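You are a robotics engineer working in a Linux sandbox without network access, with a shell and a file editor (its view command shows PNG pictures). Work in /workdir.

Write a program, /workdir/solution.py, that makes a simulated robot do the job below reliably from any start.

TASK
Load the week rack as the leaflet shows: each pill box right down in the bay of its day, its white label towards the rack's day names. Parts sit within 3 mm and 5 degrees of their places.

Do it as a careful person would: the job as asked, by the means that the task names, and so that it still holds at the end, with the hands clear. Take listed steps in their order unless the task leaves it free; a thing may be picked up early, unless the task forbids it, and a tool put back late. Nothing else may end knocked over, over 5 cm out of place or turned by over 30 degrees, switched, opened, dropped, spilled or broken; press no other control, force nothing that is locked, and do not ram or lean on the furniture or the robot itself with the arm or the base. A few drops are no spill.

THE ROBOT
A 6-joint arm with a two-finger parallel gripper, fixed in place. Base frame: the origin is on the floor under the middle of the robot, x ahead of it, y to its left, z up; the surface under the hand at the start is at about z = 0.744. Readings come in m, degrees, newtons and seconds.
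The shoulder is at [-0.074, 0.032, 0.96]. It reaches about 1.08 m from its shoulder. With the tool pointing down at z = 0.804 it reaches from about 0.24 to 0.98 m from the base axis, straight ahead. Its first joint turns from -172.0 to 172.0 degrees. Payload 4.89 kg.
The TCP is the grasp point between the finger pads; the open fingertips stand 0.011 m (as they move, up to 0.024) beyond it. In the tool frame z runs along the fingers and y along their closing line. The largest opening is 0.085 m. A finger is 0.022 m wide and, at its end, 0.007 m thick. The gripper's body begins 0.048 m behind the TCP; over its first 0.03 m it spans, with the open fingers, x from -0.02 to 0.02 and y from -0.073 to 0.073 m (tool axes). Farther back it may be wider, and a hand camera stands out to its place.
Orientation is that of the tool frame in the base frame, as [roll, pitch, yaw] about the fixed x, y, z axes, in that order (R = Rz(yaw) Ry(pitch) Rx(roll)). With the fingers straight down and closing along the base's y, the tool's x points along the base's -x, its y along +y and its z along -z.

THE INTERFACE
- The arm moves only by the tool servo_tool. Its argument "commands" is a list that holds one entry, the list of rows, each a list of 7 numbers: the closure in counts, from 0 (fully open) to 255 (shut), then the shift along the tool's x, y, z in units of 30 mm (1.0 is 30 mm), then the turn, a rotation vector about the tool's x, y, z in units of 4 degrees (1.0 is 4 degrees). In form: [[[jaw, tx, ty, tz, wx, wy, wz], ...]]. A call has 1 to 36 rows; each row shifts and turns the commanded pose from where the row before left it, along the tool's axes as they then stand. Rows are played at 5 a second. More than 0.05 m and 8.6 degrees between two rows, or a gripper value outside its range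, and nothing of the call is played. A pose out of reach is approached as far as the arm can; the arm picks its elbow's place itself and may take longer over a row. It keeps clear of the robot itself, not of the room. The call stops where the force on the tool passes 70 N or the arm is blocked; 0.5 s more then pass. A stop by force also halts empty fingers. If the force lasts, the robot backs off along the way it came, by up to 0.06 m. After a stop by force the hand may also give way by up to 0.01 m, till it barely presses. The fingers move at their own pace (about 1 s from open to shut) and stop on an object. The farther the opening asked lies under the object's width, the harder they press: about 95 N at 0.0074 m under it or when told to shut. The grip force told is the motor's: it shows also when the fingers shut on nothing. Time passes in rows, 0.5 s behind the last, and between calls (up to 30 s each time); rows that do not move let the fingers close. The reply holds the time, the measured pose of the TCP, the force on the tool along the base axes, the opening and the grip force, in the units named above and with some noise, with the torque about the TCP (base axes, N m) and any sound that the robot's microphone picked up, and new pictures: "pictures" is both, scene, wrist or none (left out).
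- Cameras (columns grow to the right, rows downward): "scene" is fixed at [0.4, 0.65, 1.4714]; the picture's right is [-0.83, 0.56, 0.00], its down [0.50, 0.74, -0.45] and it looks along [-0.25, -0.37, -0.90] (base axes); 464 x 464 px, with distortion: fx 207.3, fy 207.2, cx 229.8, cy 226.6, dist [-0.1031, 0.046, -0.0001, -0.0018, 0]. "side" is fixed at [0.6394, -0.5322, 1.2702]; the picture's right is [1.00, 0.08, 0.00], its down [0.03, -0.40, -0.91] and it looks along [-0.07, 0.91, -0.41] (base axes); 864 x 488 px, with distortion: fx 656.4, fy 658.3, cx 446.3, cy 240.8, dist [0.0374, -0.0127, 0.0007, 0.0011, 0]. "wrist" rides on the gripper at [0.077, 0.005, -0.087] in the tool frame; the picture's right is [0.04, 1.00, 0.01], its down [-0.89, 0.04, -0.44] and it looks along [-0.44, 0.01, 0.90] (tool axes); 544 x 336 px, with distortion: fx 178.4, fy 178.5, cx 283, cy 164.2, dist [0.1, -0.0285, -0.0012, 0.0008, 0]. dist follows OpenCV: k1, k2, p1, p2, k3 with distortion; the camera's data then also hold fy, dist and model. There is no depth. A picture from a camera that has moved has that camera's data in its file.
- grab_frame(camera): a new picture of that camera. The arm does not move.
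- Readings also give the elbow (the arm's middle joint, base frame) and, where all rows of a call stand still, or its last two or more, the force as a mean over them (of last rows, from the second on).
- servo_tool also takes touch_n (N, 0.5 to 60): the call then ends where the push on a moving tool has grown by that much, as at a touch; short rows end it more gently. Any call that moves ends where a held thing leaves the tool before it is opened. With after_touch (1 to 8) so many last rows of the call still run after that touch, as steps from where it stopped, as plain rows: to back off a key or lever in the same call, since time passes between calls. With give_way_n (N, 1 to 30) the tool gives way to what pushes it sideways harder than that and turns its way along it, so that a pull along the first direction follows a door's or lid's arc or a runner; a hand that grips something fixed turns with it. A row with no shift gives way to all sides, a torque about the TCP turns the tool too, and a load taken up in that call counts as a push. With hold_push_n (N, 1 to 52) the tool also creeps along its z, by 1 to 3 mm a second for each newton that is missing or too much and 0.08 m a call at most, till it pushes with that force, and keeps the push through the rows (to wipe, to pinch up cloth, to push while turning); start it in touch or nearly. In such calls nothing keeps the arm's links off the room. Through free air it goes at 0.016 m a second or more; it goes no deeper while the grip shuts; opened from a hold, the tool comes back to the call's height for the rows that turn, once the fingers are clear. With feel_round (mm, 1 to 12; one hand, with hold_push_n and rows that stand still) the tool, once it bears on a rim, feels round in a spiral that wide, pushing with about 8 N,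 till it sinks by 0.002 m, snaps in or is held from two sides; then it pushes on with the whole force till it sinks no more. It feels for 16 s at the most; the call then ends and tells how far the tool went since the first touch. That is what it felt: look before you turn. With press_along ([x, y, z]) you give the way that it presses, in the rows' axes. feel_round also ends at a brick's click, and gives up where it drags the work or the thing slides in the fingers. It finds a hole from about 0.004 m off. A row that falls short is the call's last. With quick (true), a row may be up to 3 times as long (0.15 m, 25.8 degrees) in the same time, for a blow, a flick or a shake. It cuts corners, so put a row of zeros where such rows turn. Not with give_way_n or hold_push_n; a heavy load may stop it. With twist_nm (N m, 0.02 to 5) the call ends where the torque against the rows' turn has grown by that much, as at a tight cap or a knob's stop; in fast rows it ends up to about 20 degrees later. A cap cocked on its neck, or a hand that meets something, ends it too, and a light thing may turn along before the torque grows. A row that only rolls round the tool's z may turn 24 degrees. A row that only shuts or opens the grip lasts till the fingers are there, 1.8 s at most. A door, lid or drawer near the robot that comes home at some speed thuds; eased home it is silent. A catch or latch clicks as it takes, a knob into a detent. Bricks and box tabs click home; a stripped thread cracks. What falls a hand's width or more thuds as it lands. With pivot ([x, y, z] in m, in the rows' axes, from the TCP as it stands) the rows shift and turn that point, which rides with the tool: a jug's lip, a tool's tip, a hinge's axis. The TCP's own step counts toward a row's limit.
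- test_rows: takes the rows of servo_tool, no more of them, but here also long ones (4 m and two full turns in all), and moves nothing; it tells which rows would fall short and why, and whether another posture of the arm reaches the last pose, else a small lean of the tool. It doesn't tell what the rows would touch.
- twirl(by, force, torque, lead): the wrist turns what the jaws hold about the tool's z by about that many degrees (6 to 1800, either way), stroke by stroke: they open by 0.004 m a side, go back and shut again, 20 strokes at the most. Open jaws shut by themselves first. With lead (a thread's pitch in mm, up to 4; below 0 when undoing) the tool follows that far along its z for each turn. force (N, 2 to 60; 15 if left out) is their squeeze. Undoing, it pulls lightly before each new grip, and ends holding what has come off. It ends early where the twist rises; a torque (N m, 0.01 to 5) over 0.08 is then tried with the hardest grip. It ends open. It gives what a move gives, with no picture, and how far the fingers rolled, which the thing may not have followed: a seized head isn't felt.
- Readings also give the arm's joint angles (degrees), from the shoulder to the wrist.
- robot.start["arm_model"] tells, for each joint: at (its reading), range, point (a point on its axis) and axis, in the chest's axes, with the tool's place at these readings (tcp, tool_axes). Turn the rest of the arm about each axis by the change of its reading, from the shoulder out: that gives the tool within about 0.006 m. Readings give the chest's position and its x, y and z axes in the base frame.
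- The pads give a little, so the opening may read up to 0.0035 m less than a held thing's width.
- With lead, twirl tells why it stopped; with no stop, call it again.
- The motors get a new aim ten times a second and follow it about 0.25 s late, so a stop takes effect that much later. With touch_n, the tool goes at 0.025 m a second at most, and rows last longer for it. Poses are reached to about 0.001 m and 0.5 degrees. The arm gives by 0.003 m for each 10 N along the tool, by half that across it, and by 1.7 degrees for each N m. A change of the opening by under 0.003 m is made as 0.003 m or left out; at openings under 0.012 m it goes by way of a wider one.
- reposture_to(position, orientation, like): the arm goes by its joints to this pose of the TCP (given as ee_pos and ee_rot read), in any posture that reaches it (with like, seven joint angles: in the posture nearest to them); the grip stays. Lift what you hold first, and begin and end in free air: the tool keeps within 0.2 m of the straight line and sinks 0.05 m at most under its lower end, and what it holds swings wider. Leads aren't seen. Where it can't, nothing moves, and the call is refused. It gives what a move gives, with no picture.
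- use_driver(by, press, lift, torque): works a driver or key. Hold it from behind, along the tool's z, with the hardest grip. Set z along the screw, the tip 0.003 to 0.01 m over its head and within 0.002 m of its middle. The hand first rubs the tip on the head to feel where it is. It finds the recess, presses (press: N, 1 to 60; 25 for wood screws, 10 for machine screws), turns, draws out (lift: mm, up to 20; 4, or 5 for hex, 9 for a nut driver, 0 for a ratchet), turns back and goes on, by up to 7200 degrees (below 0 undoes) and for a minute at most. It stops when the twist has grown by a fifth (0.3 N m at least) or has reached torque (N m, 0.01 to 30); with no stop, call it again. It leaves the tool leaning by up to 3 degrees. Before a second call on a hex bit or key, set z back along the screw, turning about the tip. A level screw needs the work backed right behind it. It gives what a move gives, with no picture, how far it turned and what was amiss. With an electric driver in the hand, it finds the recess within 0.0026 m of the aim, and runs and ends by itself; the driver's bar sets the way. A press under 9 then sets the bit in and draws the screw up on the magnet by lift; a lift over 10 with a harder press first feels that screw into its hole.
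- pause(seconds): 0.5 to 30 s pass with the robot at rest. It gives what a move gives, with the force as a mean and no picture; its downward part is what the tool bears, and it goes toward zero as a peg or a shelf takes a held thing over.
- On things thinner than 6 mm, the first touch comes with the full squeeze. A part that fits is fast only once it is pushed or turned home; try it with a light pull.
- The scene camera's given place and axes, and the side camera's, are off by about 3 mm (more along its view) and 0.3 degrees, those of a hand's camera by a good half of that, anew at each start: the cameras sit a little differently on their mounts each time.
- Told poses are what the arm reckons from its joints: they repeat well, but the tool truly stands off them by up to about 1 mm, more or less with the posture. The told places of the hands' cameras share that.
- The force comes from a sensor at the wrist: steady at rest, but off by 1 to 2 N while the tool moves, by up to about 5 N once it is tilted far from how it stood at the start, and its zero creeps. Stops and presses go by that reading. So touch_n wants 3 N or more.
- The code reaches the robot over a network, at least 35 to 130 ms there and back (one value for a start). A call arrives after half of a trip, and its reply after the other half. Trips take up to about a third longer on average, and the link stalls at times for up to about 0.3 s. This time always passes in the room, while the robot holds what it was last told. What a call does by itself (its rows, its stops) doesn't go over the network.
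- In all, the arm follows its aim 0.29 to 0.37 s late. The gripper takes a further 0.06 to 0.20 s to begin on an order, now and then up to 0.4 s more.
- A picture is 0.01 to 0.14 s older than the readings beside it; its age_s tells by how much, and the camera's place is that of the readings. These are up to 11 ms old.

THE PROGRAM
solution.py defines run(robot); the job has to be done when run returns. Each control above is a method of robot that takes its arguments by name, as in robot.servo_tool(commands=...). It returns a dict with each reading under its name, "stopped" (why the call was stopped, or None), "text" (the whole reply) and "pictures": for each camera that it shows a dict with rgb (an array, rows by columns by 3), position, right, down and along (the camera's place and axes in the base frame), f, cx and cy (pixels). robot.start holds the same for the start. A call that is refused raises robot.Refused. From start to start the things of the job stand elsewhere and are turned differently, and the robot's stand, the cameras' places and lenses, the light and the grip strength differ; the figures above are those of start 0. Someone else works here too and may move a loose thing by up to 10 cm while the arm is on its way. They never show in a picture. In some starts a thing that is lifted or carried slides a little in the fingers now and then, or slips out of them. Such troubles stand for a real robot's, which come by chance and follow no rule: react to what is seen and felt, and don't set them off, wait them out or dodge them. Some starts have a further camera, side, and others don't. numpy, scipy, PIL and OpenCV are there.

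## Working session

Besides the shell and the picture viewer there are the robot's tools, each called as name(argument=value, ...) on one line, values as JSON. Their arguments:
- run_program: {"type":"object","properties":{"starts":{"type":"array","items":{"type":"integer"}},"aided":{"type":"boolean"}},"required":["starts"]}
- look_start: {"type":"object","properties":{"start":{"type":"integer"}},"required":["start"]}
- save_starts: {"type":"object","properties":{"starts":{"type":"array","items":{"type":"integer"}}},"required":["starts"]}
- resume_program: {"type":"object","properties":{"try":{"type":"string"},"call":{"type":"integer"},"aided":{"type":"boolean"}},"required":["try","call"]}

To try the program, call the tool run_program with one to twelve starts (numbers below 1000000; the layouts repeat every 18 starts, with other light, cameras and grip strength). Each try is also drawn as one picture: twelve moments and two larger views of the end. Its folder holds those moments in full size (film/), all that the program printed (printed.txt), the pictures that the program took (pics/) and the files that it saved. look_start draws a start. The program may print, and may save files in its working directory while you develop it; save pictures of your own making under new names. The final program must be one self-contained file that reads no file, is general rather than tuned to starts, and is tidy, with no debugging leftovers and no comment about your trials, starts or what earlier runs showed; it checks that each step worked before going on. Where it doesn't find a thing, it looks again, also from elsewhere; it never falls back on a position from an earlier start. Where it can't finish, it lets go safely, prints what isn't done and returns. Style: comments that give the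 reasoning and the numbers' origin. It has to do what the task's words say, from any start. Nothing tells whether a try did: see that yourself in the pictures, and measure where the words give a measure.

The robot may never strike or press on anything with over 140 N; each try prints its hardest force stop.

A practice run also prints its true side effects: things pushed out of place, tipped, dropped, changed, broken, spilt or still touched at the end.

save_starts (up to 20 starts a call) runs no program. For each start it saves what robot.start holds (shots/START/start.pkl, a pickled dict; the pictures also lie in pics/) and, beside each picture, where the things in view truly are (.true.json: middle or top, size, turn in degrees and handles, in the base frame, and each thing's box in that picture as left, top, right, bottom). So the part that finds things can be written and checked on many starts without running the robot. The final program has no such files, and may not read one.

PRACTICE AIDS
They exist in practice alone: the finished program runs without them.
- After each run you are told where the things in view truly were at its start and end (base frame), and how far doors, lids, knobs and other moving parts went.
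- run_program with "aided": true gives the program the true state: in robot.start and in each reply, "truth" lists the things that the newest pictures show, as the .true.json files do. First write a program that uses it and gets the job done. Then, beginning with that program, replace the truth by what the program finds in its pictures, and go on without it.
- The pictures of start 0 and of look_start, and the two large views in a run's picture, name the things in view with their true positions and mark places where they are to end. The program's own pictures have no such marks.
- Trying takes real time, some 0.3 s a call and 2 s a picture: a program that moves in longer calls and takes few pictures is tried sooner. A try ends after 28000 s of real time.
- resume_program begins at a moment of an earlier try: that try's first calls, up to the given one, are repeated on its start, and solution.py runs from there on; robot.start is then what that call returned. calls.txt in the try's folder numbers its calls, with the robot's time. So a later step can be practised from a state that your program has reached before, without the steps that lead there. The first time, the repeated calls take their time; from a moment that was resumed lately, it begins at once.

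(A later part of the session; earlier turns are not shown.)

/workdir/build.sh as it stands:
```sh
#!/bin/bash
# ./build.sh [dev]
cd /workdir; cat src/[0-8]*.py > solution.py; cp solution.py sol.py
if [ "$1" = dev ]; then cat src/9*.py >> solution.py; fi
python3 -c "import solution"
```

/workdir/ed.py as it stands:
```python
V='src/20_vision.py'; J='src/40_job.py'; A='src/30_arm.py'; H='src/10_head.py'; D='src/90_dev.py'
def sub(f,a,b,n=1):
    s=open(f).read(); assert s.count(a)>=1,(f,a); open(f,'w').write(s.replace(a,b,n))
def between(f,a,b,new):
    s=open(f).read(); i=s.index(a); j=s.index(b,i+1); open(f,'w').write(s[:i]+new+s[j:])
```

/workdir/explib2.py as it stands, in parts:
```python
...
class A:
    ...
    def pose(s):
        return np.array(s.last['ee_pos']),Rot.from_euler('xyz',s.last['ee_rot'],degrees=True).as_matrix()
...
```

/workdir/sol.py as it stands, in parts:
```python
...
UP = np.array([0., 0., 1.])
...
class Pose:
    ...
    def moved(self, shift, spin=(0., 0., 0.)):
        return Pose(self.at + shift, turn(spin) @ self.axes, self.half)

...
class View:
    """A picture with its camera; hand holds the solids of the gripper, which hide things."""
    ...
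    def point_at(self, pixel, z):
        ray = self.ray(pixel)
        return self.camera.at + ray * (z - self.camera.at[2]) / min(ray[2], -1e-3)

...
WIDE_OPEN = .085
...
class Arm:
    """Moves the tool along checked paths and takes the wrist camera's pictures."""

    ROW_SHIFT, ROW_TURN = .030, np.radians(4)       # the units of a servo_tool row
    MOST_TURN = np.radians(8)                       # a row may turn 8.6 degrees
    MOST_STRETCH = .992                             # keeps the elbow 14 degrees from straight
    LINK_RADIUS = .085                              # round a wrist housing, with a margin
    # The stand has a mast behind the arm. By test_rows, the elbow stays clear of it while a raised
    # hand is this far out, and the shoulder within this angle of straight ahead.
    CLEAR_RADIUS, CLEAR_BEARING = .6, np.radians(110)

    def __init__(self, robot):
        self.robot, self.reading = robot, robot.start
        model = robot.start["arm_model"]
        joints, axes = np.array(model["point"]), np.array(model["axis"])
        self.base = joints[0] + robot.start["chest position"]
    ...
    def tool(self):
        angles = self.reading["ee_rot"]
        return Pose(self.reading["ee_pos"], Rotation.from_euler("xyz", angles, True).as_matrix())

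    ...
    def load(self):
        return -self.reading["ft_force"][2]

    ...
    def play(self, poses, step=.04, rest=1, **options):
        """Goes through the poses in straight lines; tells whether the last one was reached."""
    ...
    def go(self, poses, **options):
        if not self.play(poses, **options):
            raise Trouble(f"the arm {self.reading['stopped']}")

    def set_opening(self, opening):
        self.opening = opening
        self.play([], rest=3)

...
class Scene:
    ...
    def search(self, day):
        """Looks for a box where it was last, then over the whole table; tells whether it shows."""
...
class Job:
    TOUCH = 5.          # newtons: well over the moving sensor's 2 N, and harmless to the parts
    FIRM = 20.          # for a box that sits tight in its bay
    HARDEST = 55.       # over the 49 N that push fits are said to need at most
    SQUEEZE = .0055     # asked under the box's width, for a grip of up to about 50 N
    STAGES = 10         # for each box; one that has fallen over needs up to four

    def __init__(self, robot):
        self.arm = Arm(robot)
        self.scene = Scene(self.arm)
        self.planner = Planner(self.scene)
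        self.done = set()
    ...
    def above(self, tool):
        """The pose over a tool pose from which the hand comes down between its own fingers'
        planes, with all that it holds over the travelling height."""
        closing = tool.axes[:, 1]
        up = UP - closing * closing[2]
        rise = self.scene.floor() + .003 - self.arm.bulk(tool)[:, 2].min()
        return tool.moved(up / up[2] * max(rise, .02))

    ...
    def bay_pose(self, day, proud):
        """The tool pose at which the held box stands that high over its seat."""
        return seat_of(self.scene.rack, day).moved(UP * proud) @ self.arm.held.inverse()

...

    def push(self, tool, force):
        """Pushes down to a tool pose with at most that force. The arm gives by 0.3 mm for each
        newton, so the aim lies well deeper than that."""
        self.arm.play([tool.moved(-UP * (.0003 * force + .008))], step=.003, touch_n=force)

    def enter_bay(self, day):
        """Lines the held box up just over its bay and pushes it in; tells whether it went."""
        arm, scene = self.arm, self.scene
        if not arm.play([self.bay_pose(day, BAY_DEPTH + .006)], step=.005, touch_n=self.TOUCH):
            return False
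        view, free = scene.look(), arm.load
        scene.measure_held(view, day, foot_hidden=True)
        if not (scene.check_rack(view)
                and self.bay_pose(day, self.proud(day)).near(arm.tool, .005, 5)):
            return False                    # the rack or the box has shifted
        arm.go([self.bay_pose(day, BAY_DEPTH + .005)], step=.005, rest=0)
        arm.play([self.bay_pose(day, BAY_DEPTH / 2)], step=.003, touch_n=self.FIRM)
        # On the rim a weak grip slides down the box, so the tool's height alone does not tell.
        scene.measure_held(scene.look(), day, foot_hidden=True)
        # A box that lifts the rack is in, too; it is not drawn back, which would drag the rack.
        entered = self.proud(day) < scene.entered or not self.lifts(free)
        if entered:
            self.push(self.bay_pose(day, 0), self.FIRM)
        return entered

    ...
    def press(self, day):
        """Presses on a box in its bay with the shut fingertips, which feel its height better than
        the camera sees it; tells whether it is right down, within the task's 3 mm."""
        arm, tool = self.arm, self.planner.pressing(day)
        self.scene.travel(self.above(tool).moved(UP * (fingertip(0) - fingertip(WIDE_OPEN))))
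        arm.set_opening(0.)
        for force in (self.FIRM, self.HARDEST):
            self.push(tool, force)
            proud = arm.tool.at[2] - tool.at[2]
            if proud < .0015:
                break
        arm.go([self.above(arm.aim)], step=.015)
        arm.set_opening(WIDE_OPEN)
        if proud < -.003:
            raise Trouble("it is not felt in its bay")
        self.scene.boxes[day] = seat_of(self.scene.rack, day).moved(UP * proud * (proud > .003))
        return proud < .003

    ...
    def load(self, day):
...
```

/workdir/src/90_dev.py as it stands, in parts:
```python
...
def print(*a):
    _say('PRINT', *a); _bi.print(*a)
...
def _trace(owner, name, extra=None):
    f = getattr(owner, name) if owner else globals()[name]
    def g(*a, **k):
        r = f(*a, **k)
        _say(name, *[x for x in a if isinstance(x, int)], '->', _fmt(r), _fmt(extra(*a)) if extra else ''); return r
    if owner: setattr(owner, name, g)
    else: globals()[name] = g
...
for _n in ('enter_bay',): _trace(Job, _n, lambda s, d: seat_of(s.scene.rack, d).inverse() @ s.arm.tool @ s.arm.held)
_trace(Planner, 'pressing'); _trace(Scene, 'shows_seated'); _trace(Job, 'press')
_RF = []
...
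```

```bash
cd /workdir && cat > solution.py <<'E'
import numpy as np
from scipy.spatial.transform import Rotation
def run(robot):
    def show(tag, r):
        t=robot.grab_frame(camera='scene').get('truth',[])
        print(tag, r['ee_pos'], r['ee_rot'], r['ft_force'], (r['stopped'] or '')[:200], [(x['name'][:3],x['centre'][2]) for x in t if 'pill box' in x['name'] and 'tray' not in x['name'] and np.linalg.norm(np.array(x['centre'])[:2]-r['ee_pos'][:2])<.02])
    jaw=255
    r=robot.servo_tool(commands=[[[jaw]+[0]*6]*6],hold_push_n=20); show('hold20',r)
    for f in (20,20,35,35,50,50,50):
        R=Rotation.from_euler('xyz',r['ee_rot'],True).as_matrix()
        s=(np.array(r['ft_force'])*[1,1,0]*.0002)@R/.03
        r=robot.servo_tool(commands=[[[jaw,*s,0,0,0]]+[[jaw]+[0]*6]*4],hold_push_n=f); show(f'hold{f}',r)
    print(r['text'])
    r=robot.servo_tool(commands=[[[jaw,0,0,-.5,0,0,0]]*2]); show('up 30',r)
E
```

```text
(no output)
```

resume_program(try="016_start105", call=69, aided=true)

```text
start 105: the program ran to its end; ended at 157 s after 18 calls; force stops 0; side effects: the hand isn't clear of pr monday; picture: runs/019_start105/film.png
truly, at the start (base frame, m): week rack middle [0.507, 0.517, 0.762], turned -53.0 degrees; monday pill box middle [0.743, 0.359, 0.781], turned 137.0 degrees; tuesday pill box middle [0.662, 0.281, 0.781], turned -95.0 degrees; wednesday pill box middle [0.346, 0.659, 0.781], turned 178.0 degrees; thursday pill box middle [0.263, 0.7, 0.781], turned -110.0 degrees; friday pill box middle [0.373, 0.724, 0.781], turned 179.0 degrees; saturday pill box middle [0.688, 0.392, 0.781], turned 163.0 degrees; sunday pill box middle [0.345, 0.925, 0.776], turned -124.0 degrees; pill box tray middle [0.305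, 0.712, 0.753], turned -32.0 degrees
truly, at the end (base frame, m): week rack middle [0.507, 0.516, 0.762], turned -53.0 degrees; monday pill box middle [0.465, 0.597, 0.786], turned -53.0 degrees; tuesday pill box middle [0.483, 0.573, 0.786], turned -53.0 degrees; wednesday pill box middle [0.346, 0.659, 0.781], turned 178.0 degrees; thursday pill box middle [0.263, 0.7, 0.781], turned -110.0 degrees; friday pill box middle [0.373, 0.724, 0.781], turned 179.0 degrees; saturday pill box middle [0.688, 0.392, 0.781], turned 163.0 degrees; sunday pill box middle [0.345, 0.925, 0.776], turned -124.0 degrees; pill box tray middle [0.305, 0.712, 0.753], turned -32.0 degrees; pill rack leaflet middle [0.732, 0.697, 0.879], turned -45.0 degrees; chemist tray middle [0.7, 0.348, 0.753], turned -52.0 degrees
hold20 [0.4839, 0.5759, 0.8433] [-179.4, 0.1, -53.0] [-3.4, -3.2, 21.0]  [('tue', 0.791)]
hold20 [0.4839, 0.5758, 0.8433] [-179.3, 0.2, -53.0] [-2.2, -1.1, 20.1]  [('tue', 0.791)]
hold20 [0.4839, 0.5758, 0.8433] [-179.3, 0.2, -53.0] [-2.0, -0.7, 19.9]  [('tue', 0.791)]
hold35 [0.4838, 0.5758, 0.8432] [-179.1, 0.1, -53.0] [-3.4, -4.9, 36.2]  [('tue', 0.791)]
hold35 [0.4838, 0.5758, 0.8432] [-178.9, 0.2, -53.0] [-1.3, -2.1, 33.8]  [('tue', 0.791)]
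hold50 [0.4835, 0.575, 0.8407] [-178.8, 0.3, -53.0] [-2.7, -2.1, 45.9]  [('tue', 0.788)]
hold50 [0.4828, 0.5748, 0.838] [-178.9, 0.3, -53.0] [-6.1, -3.8, 51.3]  [('tue', 0.786)]
hold50 [0.4827, 0.5747, 0.838] [-178.7, 0.2, -53.0] [-2.2, -1.9, 48.5]  [('tue', 0.786)]
time_s: 155.7
ee_pos: [0.4827, 0.5747, 0.838]
ee_rot: [-178.7, 0.2, -53.0]
ft_force: [-2.2, -1.9, 48.5]
mean force: [-2.31, -2.11, 49.35]
ft_torque: [-0.2, 0.09, 0.0]
finger_gap: 0.0
finger_force: 41.4
joint angles: [42.8, 39.0, 0.0, 84.0, 124.2, 89.9, -84.2]
elbow: [0.252, 0.187, 1.29]
joints allow a turn about the tool's z of: [260.0, -90.0]
chest position: [-0.0007, -0.0008, 0.96]
chest axes: [[1.0, 0.0, 0.0008], [0.0, 1.0, 0.001], [-0.0008, -0.001, 1.0]]
up 30 [0.4801, 0.5723, 0.8431] [-179.5, 0.2, -53.0] [-0.8, 0.2, -0.2]  [('tue', 0.786)]
```

resume_program(try="016_start101", call=215, aided=true)

```text
start 101: the program ran to its end; ended at 445 s after 18 calls; force stops 0; side effects: pr sunday is still touched; picture: runs/020_start101/film.png
truly, at the start (base frame, m): week rack middle [0.642, 0.578, 0.764], turned 39.0 degrees; monday pill box middle [0.428, 0.806, 0.783], turned 64.0 degrees; tuesday pill box middle [0.852, 0.207, 0.783], turned -124.0 degrees; wednesday pill box middle [0.498, 0.754, 0.783], turned -102.0 degrees; thursday pill box middle [0.783, 0.276, 0.783], turned -118.0 degrees; friday pill box middle [0.532, 0.658, 0.778], turned -75.0 degrees; saturday pill box middle [0.74, 0.236, 0.783], turned -59.0 degrees; sunday pill box middle [0.515, 0.81, 0.783], turned -34.0 degrees
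truly, at the end (base frame, m): week rack middle [0.642, 0.578, 0.764], turned 39.0 degrees; monday pill box middle [0.562, 0.532, 0.787], turned 39.0 degrees; tuesday pill box middle [0.586, 0.551, 0.787], turned 39.0 degrees; wednesday pill box middle [0.61, 0.57, 0.787], turned 39.0 degrees; thursday pill box middle [0.634, 0.59, 0.787], turned 39.0 degrees; friday pill box middle [0.658, 0.609, 0.787], turned 39.0 degrees; saturday pill box middle [0.682, 0.628, 0.787], turned 39.0 degrees; sunday pill box middle [0.706, 0.648, 0.787], turned 39.0 degrees; pill rack leaflet middle [0.879, 0.687, 0.881], turned -58.0 degrees; pill box tray middle [0.45, 0.78, 0.755], turned -66.0 degrees; chemist tray middle [0.806, 0.237, 0.755], turned -69.0 degrees
hold20 [0.7101, 0.6519, 0.8575] [179.3, 5.4, -141.9] [-5.1, -2.4, 19.8]  [('sun', 0.803)]
hold20 [0.7101, 0.6519, 0.8575] [179.3, 5.5, -141.9] [-3.0, -3.0, 19.8]  [('sun', 0.803)]
hold20 [0.7101, 0.6519, 0.8575] [179.3, 5.7, -141.9] [-1.5, -0.3, 19.8]  [('sun', 0.803)]
hold35 [0.7101, 0.6519, 0.8574] [179.3, 5.8, -141.9] [-3.0, -1.6, 34.1]  [('sun', 0.803)]
hold35 [0.7101, 0.652, 0.8574] [179.4, 5.9, -141.9] [-1.5, -2.4, 35.5]  [('sun', 0.803)]
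hold50 [0.7111, 0.6534, 0.8494] [179.3, 6.1, -141.9] [-2.1, -0.5, 41.3]  [('sun', 0.794)]
hold50 [0.7106, 0.6531, 0.8433] [179.4, 6.0, -141.9] [-3.5, -3.1, 44.2]  [('sun', 0.788)]
hold50 [0.7104, 0.6526, 0.8423] [179.4, 6.0, -141.9] [-4.0, -4.1, 49.6]  [('sun', 0.788)]
time_s: 443.8
ee_pos: [0.7104, 0.6526, 0.8423]
ee_rot: [179.4, 6.0, -141.9]
ft_force: [-4.0, -4.1, 49.6]
mean force: [-2.66, -2.5, 48.69]
ft_torque: [-0.5, 0.44, 0.03]
finger_gap: 0.0
finger_force: 30.1
joint angles: [36.5, 69.5, 0.0, 26.1, 101.4, 89.2, -1.6]
elbow: [0.376, 0.2431, 1.109]
joints allow a turn about the tool's z of: [170.0, -170.0]
chest position: [-0.0012, -0.0011, 0.96]
chest axes: [[1.0, 0.0, 0.0012], [0.0, 1.0, 0.0012], [-0.0012, -0.0012, 1.0]]
up 30 [0.7081, 0.6512, 0.8427] [179.3, 5.9, -141.8] [2.3, 1.7, 4.0]  [('sun', 0.787)]
```

```bash
cd /workdir && python3 - <<'E'
from ed import *
sub(A,'''    # The stand has a mast''','''    GIVE = np.array([.0002, .0002, .0003])          # for each newton, about as told, tool upright
    # The stand has a mast''')
sub(A,'''    def set_opening(self, opening):''','''    def bear_down(self, force):
        """Moves the aim a step towards pressing straight down with a force; tells whether that
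        is reached. Left to itself the arm pushes outward too, which wedges a box in its bay."""
        def lack():
            return UP * force - self.reading["ft_force"]

        aim = self.aim.moved(-np.clip(lack() * self.GIVE, -.01, .01))
        if self.play([aim], step=.004):
            self.aim = aim                          # under load the tool stands off its aim
        return np.linalg.norm(lack()) < 4           # twice the sensor's error

    def set_opening(self, opening):''')
sub(J,"HARDEST = 55.       # over the 49 N that push fits are said to need at most","HARDEST = 61.       # between the 49 N that a push fit may need and the arm's stop at 70 N")
between(J,'    def push(self, tool, force):','    def enter_bay','''    def push(self, tool):
        """Pushes firmly down to a tool pose. The arm gives, so the aim lies well under it."""
        self.arm.play([tool.moved(-UP * .014)], step=.003, touch_n=self.FIRM)

''')
sub(J,"self.push(self.bay_pose(day, 0), self.FIRM)","self.push(self.bay_pose(day, 0))")
between(J,'        for force in (self.FIRM, self.HARDEST):','        arm.set_opening(WIDE_OPEN)','''        self.push(tool)
        for _ in range(20):
            height = arm.tool.at[2]
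            hardest = arm.bear_down(self.HARDEST)
            proud, sinks = arm.tool.at[2] - tool.at[2], arm.tool.at[2] < height - .0006
            if proud < -.003 or (not sinks and (hardest or proud < .0015)):
                break
        arm.go([self.above(arm.tool)], step=.015)
''')
sub(D,"_trace(Job, 'press')","_trace(Job, 'press'); _trace(Arm, 'bear_down', lambda a, f: (a.tool.at, np.array(a.reading['ft_force'])))")
E
./build.sh dev; sed -n '/    def press(self/,/def set_aside/p' sol.py
```

```text
    def press(self, day):
        """Presses on a box in its bay with the shut fingertips, which feel its height better than
        the camera sees it; tells whether it is right down, within the task's 3 mm."""
        arm, tool = self.arm, self.planner.pressing(day)
        self.scene.travel(self.above(tool).moved(UP * (fingertip(0) - fingertip(WIDE_OPEN))))
        arm.set_opening(0.)
        self.push(tool)
        for _ in range(20):
            height = arm.tool.at[2]
            hardest = arm.bear_down(self.HARDEST)
            proud, sinks = arm.tool.at[2] - tool.at[2], arm.tool.at[2] < height - .0006
            if proud < -.003 or (not sinks and (hardest or proud < .0015)):
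                break
        arm.go([self.above(arm.tool)], step=.015)
        arm.set_opening(WIDE_OPEN)
        if proud < -.003:
            raise Trouble("it is not felt in its bay")
        self.scene.boxes[day] = seat_of(self.scene.rack, day).moved(UP * proud * (proud > .003))
        return proud < .003

    def set_aside(self, day):
```

run_program(starts=[100,101,105,110], aided=true)

```text
start 100: the program ran to its end; ended at 434 s after 219 calls; force stops 0; side effects: none; picture: runs/021_start100/film.png
truly, at the start (base frame, m): week rack middle [0.502, 0.664, 0.758], turned -166.0 degrees; monday pill box middle [0.892, 0.367, 0.772], turned -63.0 degrees; tuesday pill box middle [0.31, 0.847, 0.777], turned 43.0 degrees; wednesday pill box middle [0.297, 0.771, 0.777], turned 49.0 degrees; thursday pill box middle [0.226, 0.842, 0.777], turned 178.0 degrees; friday pill box middle [0.318, 0.689, 0.772], turned 85.0 degrees; saturday pill box middle [0.653, 0.47, 0.777], turned -156.0 degrees; sunday pill box middle [0.765, 0.493, 0.777], turned -123.0 degrees
truly, at the end (base frame, m): week rack middle [0.502, 0.664, 0.758], turned -166.0 degrees; monday pill box middle [0.591, 0.672, 0.78], turned -166.0 degrees; tuesday pill box middle [0.563, 0.665, 0.78], turned -166.0 degrees; wednesday pill box middle [0.534, 0.658, 0.78], turned -166.0 degrees; thursday pill box middle [0.506, 0.651, 0.78], turned -166.0 degrees; friday pill box middle [0.478, 0.644, 0.78], turned -166.0 degrees; saturday pill box middle [0.449, 0.637, 0.78], turned -166.0 degrees; sunday pill box middle [0.421, 0.63, 0.78], turned -166.0 degrees; chemist tray middle [0.699, 0.469, 0.75], turned -52.0 degrees; pill box tray middle [0.261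, 0.82, 0.75], turned -89.0 degrees; pill rack leaflet middle [0.742, 0.782, 0.876], turned -50.0 degrees
All seven boxes are right down in their bays.

start 101: the program ran to its end; ended at 458 s after 240 calls; force stops 0; side effects: none; picture: runs/021_start101/film.png
truly, at the start (base frame, m): week rack middle [0.642, 0.578, 0.764], turned 39.0 degrees; monday pill box middle [0.428, 0.806, 0.783], turned 64.0 degrees; tuesday pill box middle [0.852, 0.207, 0.783], turned -124.0 degrees; wednesday pill box middle [0.498, 0.754, 0.783], turned -102.0 degrees; thursday pill box middle [0.783, 0.276, 0.783], turned -118.0 degrees; friday pill box middle [0.532, 0.658, 0.778], turned -75.0 degrees; saturday pill box middle [0.74, 0.236, 0.783], turned -59.0 degrees; sunday pill box middle [0.515, 0.81, 0.783], turned -34.0 degrees
truly, at the end (base frame, m): week rack middle [0.642, 0.578, 0.764], turned 39.0 degrees; monday pill box middle [0.562, 0.532, 0.787], turned 39.0 degrees; tuesday pill box middle [0.586, 0.551, 0.787], turned 39.0 degrees; wednesday pill box middle [0.61, 0.57, 0.787], turned 39.0 degrees; thursday pill box middle [0.634, 0.589, 0.787], turned 40.0 degrees; friday pill box middle [0.658, 0.609, 0.787], turned 39.0 degrees; saturday pill box middle [0.682, 0.628, 0.787], turned 39.0 degrees; sunday pill box middle [0.705, 0.647, 0.787], turned 39.0 degrees; pill box tray middle [0.45, 0.78, 0.755], turned -66.0 degrees; pill rack leaflet middle [0.879, 0.687, 0.881], turned -58.0 degrees; chemist tray middle [0.806, 0.237, 0.755], turned -69.0 degrees
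All seven boxes are right down in their bays.

start 105: the program ran to its end; ended at 414 s after 214 calls; force stops 0; side effects: none; picture: runs/021_start105/film.png
truly, at the start (base frame, m): week rack middle [0.507, 0.517, 0.762], turned -53.0 degrees; monday pill box middle [0.743, 0.359, 0.781], turned 137.0 degrees; tuesday pill box middle [0.662, 0.281, 0.781], turned -95.0 degrees; wednesday pill box middle [0.346, 0.659, 0.781], turned 178.0 degrees; thursday pill box middle [0.263, 0.7, 0.781], turned -110.0 degrees; friday pill box middle [0.373, 0.724, 0.781], turned 179.0 degrees; saturday pill box middle [0.688, 0.392, 0.781], turned 163.0 degrees; sunday pill box middle [0.345, 0.925, 0.776], turned -124.0 degrees; pill box tray middle [0.305, 0.712, 0.753], turned -32.0 degrees
truly, at the end (base frame, m): week rack middle [0.507, 0.516, 0.762], turned -53.0 degrees; monday pill box middle [0.464, 0.597, 0.785], turned -53.0 degrees; tuesday pill box middle [0.482, 0.573, 0.785], turned -52.0 degrees; wednesday pill box middle [0.501, 0.549, 0.785], turned -53.0 degrees; thursday pill box middle [0.519, 0.525, 0.785], turned -53.0 degrees; friday pill box middle [0.537, 0.501, 0.785], turned -53.0 degrees; saturday pill box middle [0.555, 0.477, 0.785], turned -53.0 degrees; sunday pill box middle [0.573, 0.453, 0.785], turned -53.0 degrees; chemist tray middle [0.7, 0.348, 0.753], turned -52.0 degrees; pill box tray middle [0.305, 0.712, 0.753], turned -32.0 degrees; pill rack leaflet middle [0.732, 0.697, 0.879], turned -45.0 degrees
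All seven boxes are right down in their bays.

start 110: the program ran to its end; ended at 468 s after 240 calls; force stops 0; side effects: none; picture: runs/021_start110/film.png
truly, at the start (base frame, m): week rack middle [0.442, 0.505, 0.755], turned -40.0 degrees; monday pill box middle [0.684, 0.284, 0.774], turned 66.0 degrees; tuesday pill box middle [0.334, 0.762, 0.774], turned 30.0 degrees; wednesday pill box middle [0.41, 0.722, 0.769], turned 108.0 degrees; thursday pill box middle [0.625, 0.45, 0.769], turned 82.0 degrees; friday pill box middle [0.341, 0.657, 0.769], turned 110.0 degrees; saturday pill box middle [0.775, 0.346, 0.774], turned 172.0 degrees; sunday pill box middle [0.224, 0.717, 0.774], turned -75.0 degrees
truly, at the end (base frame, m): week rack middle [0.442, 0.505, 0.755], turned -40.0 degrees; monday pill box middle [0.381, 0.574, 0.778], turned -40.0 degrees; tuesday pill box middle [0.405, 0.555, 0.778], turned -40.0 degrees; wednesday pill box middle [0.428, 0.535, 0.778], turned -41.0 degrees; thursday pill box middle [0.451, 0.516, 0.778], turned -40.0 degrees; friday pill box middle [0.475, 0.497, 0.778], turned -40.0 degrees; saturday pill box middle [0.498, 0.477, 0.778], turned -41.0 degrees; sunday pill box middle [0.521, 0.457, 0.778], turned -41.0 degrees; pill box tray middle [0.243, 0.756, 0.746], turned -47.0 degrees; chemist tray middle [0.737, 0.337, 0.746], turned -58.0 degrees
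Tuesday's box: it slipped out of the fingers
Thursday's box: it slipped out of the fingers
Thursday's box: it slipped out of the fingers
All seven boxes are right down in their bays.
```

```bash
cd /workdir && for s in 101 105; do echo == $s; grep -E "bear_down|press |enter_bay|touch_n': 20" runs/021_start$s/dev.txt | sed 's/stopped in row//; s/STOP {.touch_n.: 20.0}/T20/' | cut -c1-110 | tail -42; done; cat > t_press.py <<'E'
import re,sys,glob,numpy as np
for f in sorted(sum((glob.glob(f'runs/{a}_*/dev.txt') for a in sys.argv[1:]),[])):
    out=[];n=0;F=0
    for l in open(f):
        if ' pressing ' in l: z=float(re.search(r'<\S+ \S+ ([\d.]+)',l)[1])
        if 'bear_down' in l: v=[float(x) for x in re.findall(r'-?\d+\.\d*',l.split('(')[1])]; n+=1; F=max(F,np.linalg.norm(v[3:]))
        if ' press ' in l: out.append(f'{v[2]*1000-z:.1f}/{n}/{F:.0f}'); n=F=0
    print(f.split('/')[1],*out)
E
python3 t_press.py 021
```

```text
== 101
[103] bear_down -> False ([0.6088 0.5687 0.8573], [-7.3 -4.2 38. ])
[104] bear_down -> False ([0.6079 0.5681 0.8535], [-7.5 -5.1 43.7])
[105] bear_down -> False ([0.6074 0.5676 0.8486], [-5.3 -4.3 43.4])
[106] bear_down -> False ([0.6069 0.5671 0.8428], [-3.3 -2.2 42.9])
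[107] bear_down -> False ([0.6071 0.5669 0.8405], [-2.1 -3.4 47.7])
[108] bear_down -> False ([0.6071 0.5668 0.8405], [-2.3 -1.6 55. ])
[110] press 2 -> True 
[125] T20  13: touch [0.6342, 0.589, 0.8097] [-2.7, -0.8, 1.6] 0.0496 19.2 []
[125] enter_bay 3 -> True <1.3 -0.3 -1.9|0.1 -0.6 0.1>
[132] T20  17: touch [0.6339, 0.5885, 0.8409] [-0.4, 0.6, 2.3] 0.0 29.8 []
[133] bear_down -> False ([0.6339 0.5885 0.8408], [-3.8 -2.1 18.7])
[135] press 3 -> True 
[150] T20  9: touch [0.6584, 0.6093, 0.8214] [1.4, 4.2, -1.3] 0.0496 19.3 []
[150] enter_bay 4 -> True <2.3 0.0 9.7|-0.3 -0.5 0.1>
[157] T20  14: touch [0.6571, 0.6082, 0.8562] [0.1, 0.3, 2.5] 0.0 32.1 []
[158] bear_down -> False ([0.657  0.6082 0.8561], [-2.7 -1.4 17.4])
[159] bear_down -> False ([0.6562 0.607  0.8552], [-6.4 -5.1 35. ])
[160] bear_down -> False ([0.6558 0.6064 0.8488], [-4.4 -4.1 37.5])
[161] bear_down -> False ([0.6555 0.6063 0.8423], [-4.7 -3.7 36.8])
[162] bear_down -> False ([0.6557 0.6057 0.8406], [-1.  -2.2 46.6])
[163] bear_down -> False ([0.6557 0.6057 0.8405], [-2.9 -3.2 54. ])
[165] press 4 -> True 
[180] T20  9: touch [0.6823, 0.628, 0.8236] [0.7, 3.4, 0.6] 0.0496 19.6 []
[180] enter_bay 5 -> True <2.1 -0.6 12.1|-0.1 -0.9 0.0>
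[187] T20  15: touch [0.6804, 0.6271, 0.856] [-0.7, 0.3, 2.5] 0.0 30.1 []
[188] bear_down -> False ([0.6804 0.627  0.8559], [-2.2 -1.  17.7])
[189] bear_down -> False ([0.6801 0.6268 0.8557], [-5.  -3.2 34.3])
[190] bear_down -> False ([0.6802 0.6263 0.8489], [-4.4 -1.9 36.1])
[191] bear_down -> False ([0.6797 0.6266 0.8414], [-3.5 -1.9 36.1])
[192] bear_down -> False ([0.6799 0.6261 0.8407], [-2.3 -1.3 46.5])
[193] bear_down -> False ([0.6799 0.6261 0.8407], [-1.9 -2.  53.4])
[195] press 5 -> True 
[222] T20  9: touch [0.705, 0.6463, 0.8264] [2.6, -2.7, 1.1] 0.0496 19.3 []
[222] enter_bay 6 -> True <1.9 -0.6 14.3|-0.2 -0.7 0.0>
[229] T20  15: touch [0.71, 0.6511, 0.8577] [0.4, 0.8, 2.3] 0.0 32.3 []
[230] bear_down -> False ([0.7099 0.6511 0.8576], [-1.2 -0.5 18.3])
[231] bear_down -> False ([0.71   0.6511 0.8575], [-2.6 -1.3 32.6])
[232] bear_down -> False ([0.7098 0.6512 0.8543], [-2.3 -1.5 40.7])
[233] bear_down -> False ([0.7089 0.6509 0.8476], [-2.9 -1.7 40.7])
[234] bear_down -> False ([0.709  0.6507 0.8418], [-3.8 -1.9 40.7])
[235] bear_down -> False ([0.7091 0.6504 0.8416], [-1.9 -2.5 49.7])
[237] press 6 -> True 
== 105
[50] press 0 -> True 
[65] T20  7: touch [0.4815, 0.5739, 0.822] [-1.5, -0.8, 1.7] 0.0484 30.1 []
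[65] enter_bay 1 -> True <0.1 0.5 15.4|0.3 -0.0 0.0>
[72] T20  14: touch [0.4807, 0.573, 0.8522] [-0.3, 0.7, 0.7] 0.0 42.5 []
[73] bear_down -> False ([0.4806 0.573  0.8521], [-4.4 -3.4 20.9])
[74] bear_down -> False ([0.4811 0.5736 0.8515], [-5.3 -3.3 39.7])
[75] bear_down -> False ([0.4806 0.5735 0.8461], [-2.6 -2.3 41.8])
[76] bear_down -> False ([0.4802 0.5729 0.8405], [-2.4 -2.2 42. ])
[77] bear_down -> False ([0.4799 0.5732 0.8366], [-2.9 -2.  45.2])
[78] bear_down -> False ([0.4799 0.5732 0.8366], [-4.7 -3.2 53.8])
[80] press 1 -> True 
[95] T20  12: touch [0.501, 0.5483, 0.8079] [-1.0, 0.2, 3.9] 0.0484 30.5 []
[95] enter_bay 2 -> True <-0.4 0.8 0.1|0.5 0.1 0.2>
[102] T20  16: touch [0.4996, 0.5501, 0.837] [-0.2, -0.2, 0.5] 0.0 43.3 []
[103] bear_down -> False ([0.4995 0.55   0.8369], [-4.3 -4.1 21. ])
[105] press 2 -> True 
[120] T20  11: touch [0.5174, 0.5264, 0.812] [-1.7, -0.8, 4.9] 0.0484 30.8 []
[120] enter_bay 3 -> True <-0.2 0.5 -0.1|0.1 -0.1 -0.0>
[127] T20  16: touch [0.5177, 0.5254, 0.8368] [-0.1, 0.3, 1.5] 0.0 42.5 []
[128] bear_down -> False ([0.5176 0.5254 0.8367], [-4.1 -3.1 21.7])
[130] press 3 -> True 
[145] T20  6: touch [0.5363, 0.5013, 0.8231] [0.2, -0.1, -0.4] 0.0484 31.0 []
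[145] enter_bay 4 -> True <-0.1 0.4 16.3|0.2 0.2 -0.0>
[152] T20  13: touch [0.5355, 0.5022, 0.8536] [0.4, 0.4, 1.7] 0.0 40.4 []
[153] bear_down -> False ([0.5353 0.5021 0.8534], [-3.9 -2.4 21.9])
[154] bear_down -> False ([0.5358 0.5024 0.8523], [-4.7 -1.  39.6])
[155] bear_down -> False ([0.5352 0.5021 0.8476], [-3.8 -1.2 43.4])
[156] bear_down -> False ([0.5348 0.5019 0.8429], [-3.9 -1.3 43.8])
[157] bear_down -> False ([0.5345 0.5016 0.8379], [-3.3 -1.4 44.4])
[158] bear_down -> False ([0.5345 0.5017 0.8367], [-3.4 -1.3 50.5])
[159] bear_down -> False ([0.5344 0.5016 0.8367], [-2.5 -2.  57.2])
[161] press 4 -> True 
[176] T20  11: touch [0.5538, 0.4782, 0.8134] [0.7, 0.4, 1.2] 0.0484 30.6 []
[176] enter_bay 5 -> True <-0.3 0.4 -0.3|0.4 0.2 -0.2>
[183] T20  16: touch [0.5531, 0.4772, 0.8369] [0.4, 0.1, 1.7] 0.0 39.7 []
[184] bear_down -> False ([0.5531 0.4773 0.8367], [-4.4 -2.8 21.8])
[186] press 5 -> True 
[201] T20  11: touch [0.5743, 0.4507, 0.8076] [-1.5, 0.5, 3.4] 0.0484 30.7 []
[201] enter_bay 6 -> True <-0.1 0.5 -0.0|0.4 0.3 -0.1>
[208] T20  16: touch [0.5714, 0.4533, 0.837] [-0.1, 0.7, 1.5] 0.0 42.9 []
[209] bear_down -> False ([0.5714 0.4533 0.8368], [-4.8 -2.8 22.2])
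[211] press 6 -> True 
021_start100 0.4/1/19 0.3/1/20 0.4/1/21 0.3/1/20 0.0/1/21 -0.4/1/21 -0.8/1/21
021_start101 1.3/1/22 0.6/7/57 0.2/7/55 -0.1/1/19 -0.4/6/54 -0.4/6/53 0.1/6/50
021_start105 0.6/5/51 0.2/6/54 0.4/1/22 0.0/1/22 0.0/7/57 0.0/1/22 -0.6/1/23
021_start110 0.6/1/23 0.6/1/22 0.4/1/24 0.4/1/24 0.8/1/24 0.1/1/23 -1.0/1/22
```

```bash
cd /workdir && python3 - <<'E'
import glob,cv2,numpy as np
fs=[f for f in sorted(glob.glob('runs/016_start100/pics/*_wrist.png')) if 66<int(f.split('/')[-1][:3])<190]
print(len(fs)); ims=[]
for f in fs[:48]:
    im=cv2.resize(cv2.imread(f),(320,198),interpolation=cv2.INTER_AREA); cv2.putText(im,f.split('/')[-1][:3],(3,16),0,.6,(0,255,255),2); ims.append(im)
while len(ims)%6: ims.append(ims[0]*0)
cv2.imwrite('pics/m.png',np.vstack([np.hstack(ims[i:i+6]) for i in range(0,len(ims),6)]))
E
```

```text
29
```

View /workdir/pics/m.png

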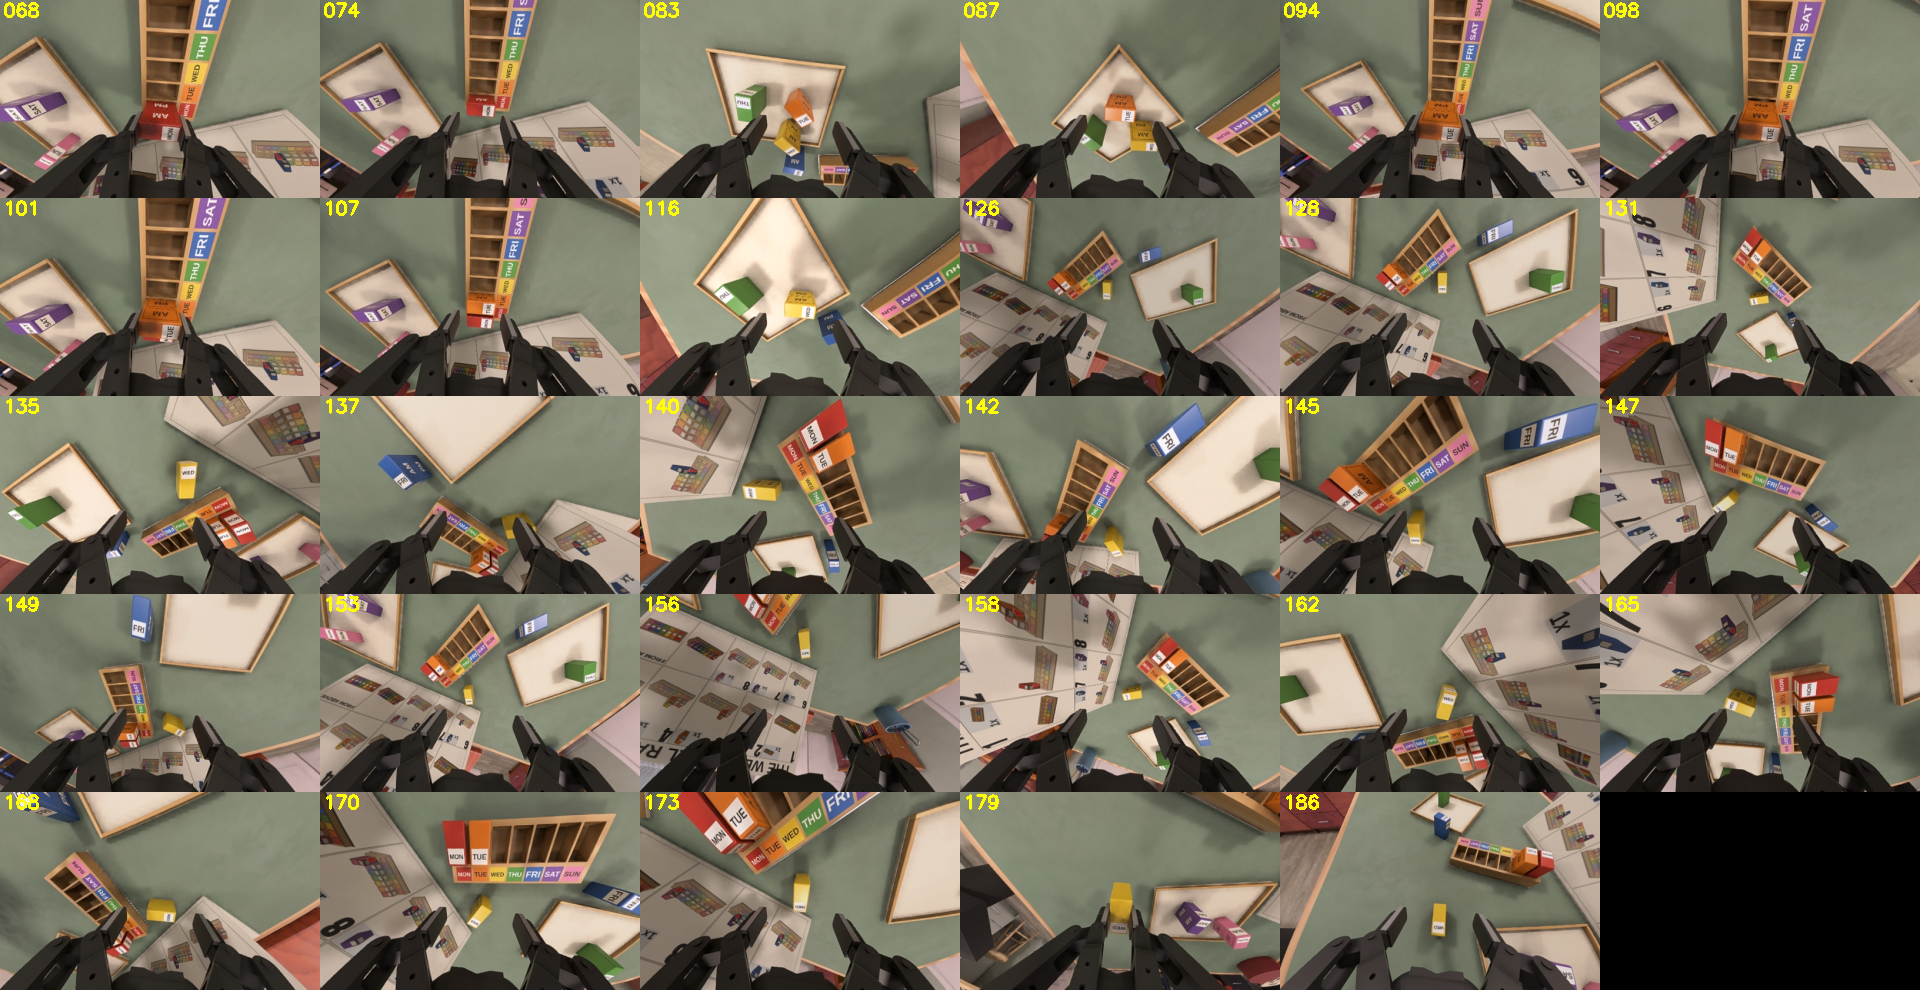

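```bash
cd /workdir && python3 - <<'E'
import json,cv2,numpy as np
from sol import *
np.set_printoptions(precision=3,suppress=True)
px={126:(1107-960,290-198),128:(1442-1280,283-198),131:(1759-1600,300-198),135:(187,480-396),137:(515-320,524-396),140:(762-640,490-396),142:(1114-960,543-396),145:(1415-1280,527-396),147:(1726-1600,501-396),149:(172,723-594),153:(468-320,695-594),156:(804-640,643-594),162:(1446-1280,702-594),170:(480-320,911-792)}
for k,p in px.items():
    d=json.load(open(f'runs/016_start100/pics/{k:03d}_wrist.json')); d['rgb']=cv2.imread(f'runs/016_start100/pics/{k:03d}_wrist.png')
    if k==126: print({a:b for a,b in d.items() if a!='rgb'})
    v=View(d); print(k,v.point_at(np.array(p)*1.7,.766),'cam',v.camera.at)
E
```

```text
{'position': [0.3803, 0.6677, 1.0451], 'right': [-0.9263, 0.3712, -0.0642], 'down': [0.3133, 0.8537, 0.416], 'along': [0.2093, 0.3652, -0.9071], 'f': 147.0, 'cx': 267.4, 'cy': 169.1, 'fy': 147.0, 'dist': [0.0494, -0.0102, -0.0025, -0.0014, 0], 'model': 'radial', 'age_s': 0.044}
126 [0.467 0.743 0.766] cam [0.38  0.668 1.045]
128 [0.465 0.744 0.766] cam [0.433 0.681 1.026]
131 [0.453 0.745 0.766] cam [0.554 0.662 1.026]
135 [0.542 0.781 0.766] cam [0.519 0.838 0.929]
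137 [0.539 0.785 0.766] cam [0.373 0.81  0.929]
140 [0.534 0.795 0.766] cam [0.574 0.696 0.93 ]
142 [0.549 0.798 0.766] cam [0.374 0.66  0.929]
145 [0.545 0.792 0.766] cam [0.434 0.671 0.918]
147 [0.538 0.791 0.766] cam [0.515 0.645 0.965]
149 [0.539 0.786 0.766] cam [0.357 0.731 0.966]
153 [0.541 0.79  0.766] cam [0.437 0.689 1.045]
156 [0.536 0.784 0.766] cam [0.505 0.732 1.028]
162 [0.538 0.781 0.766] cam [0.534 0.865 0.93 ]
170 [0.531 0.791 0.766] cam [0.557 0.669 0.929]
```

```bash
cd /workdir && ./build.sh; grep -c development solution.py; awk 'length>100' solution.py; md5sum solution.py; cp solution.py final_v2.py
```

```text
0
c15e3c61fcb6b676b16fe1905841653d  solution.py
```

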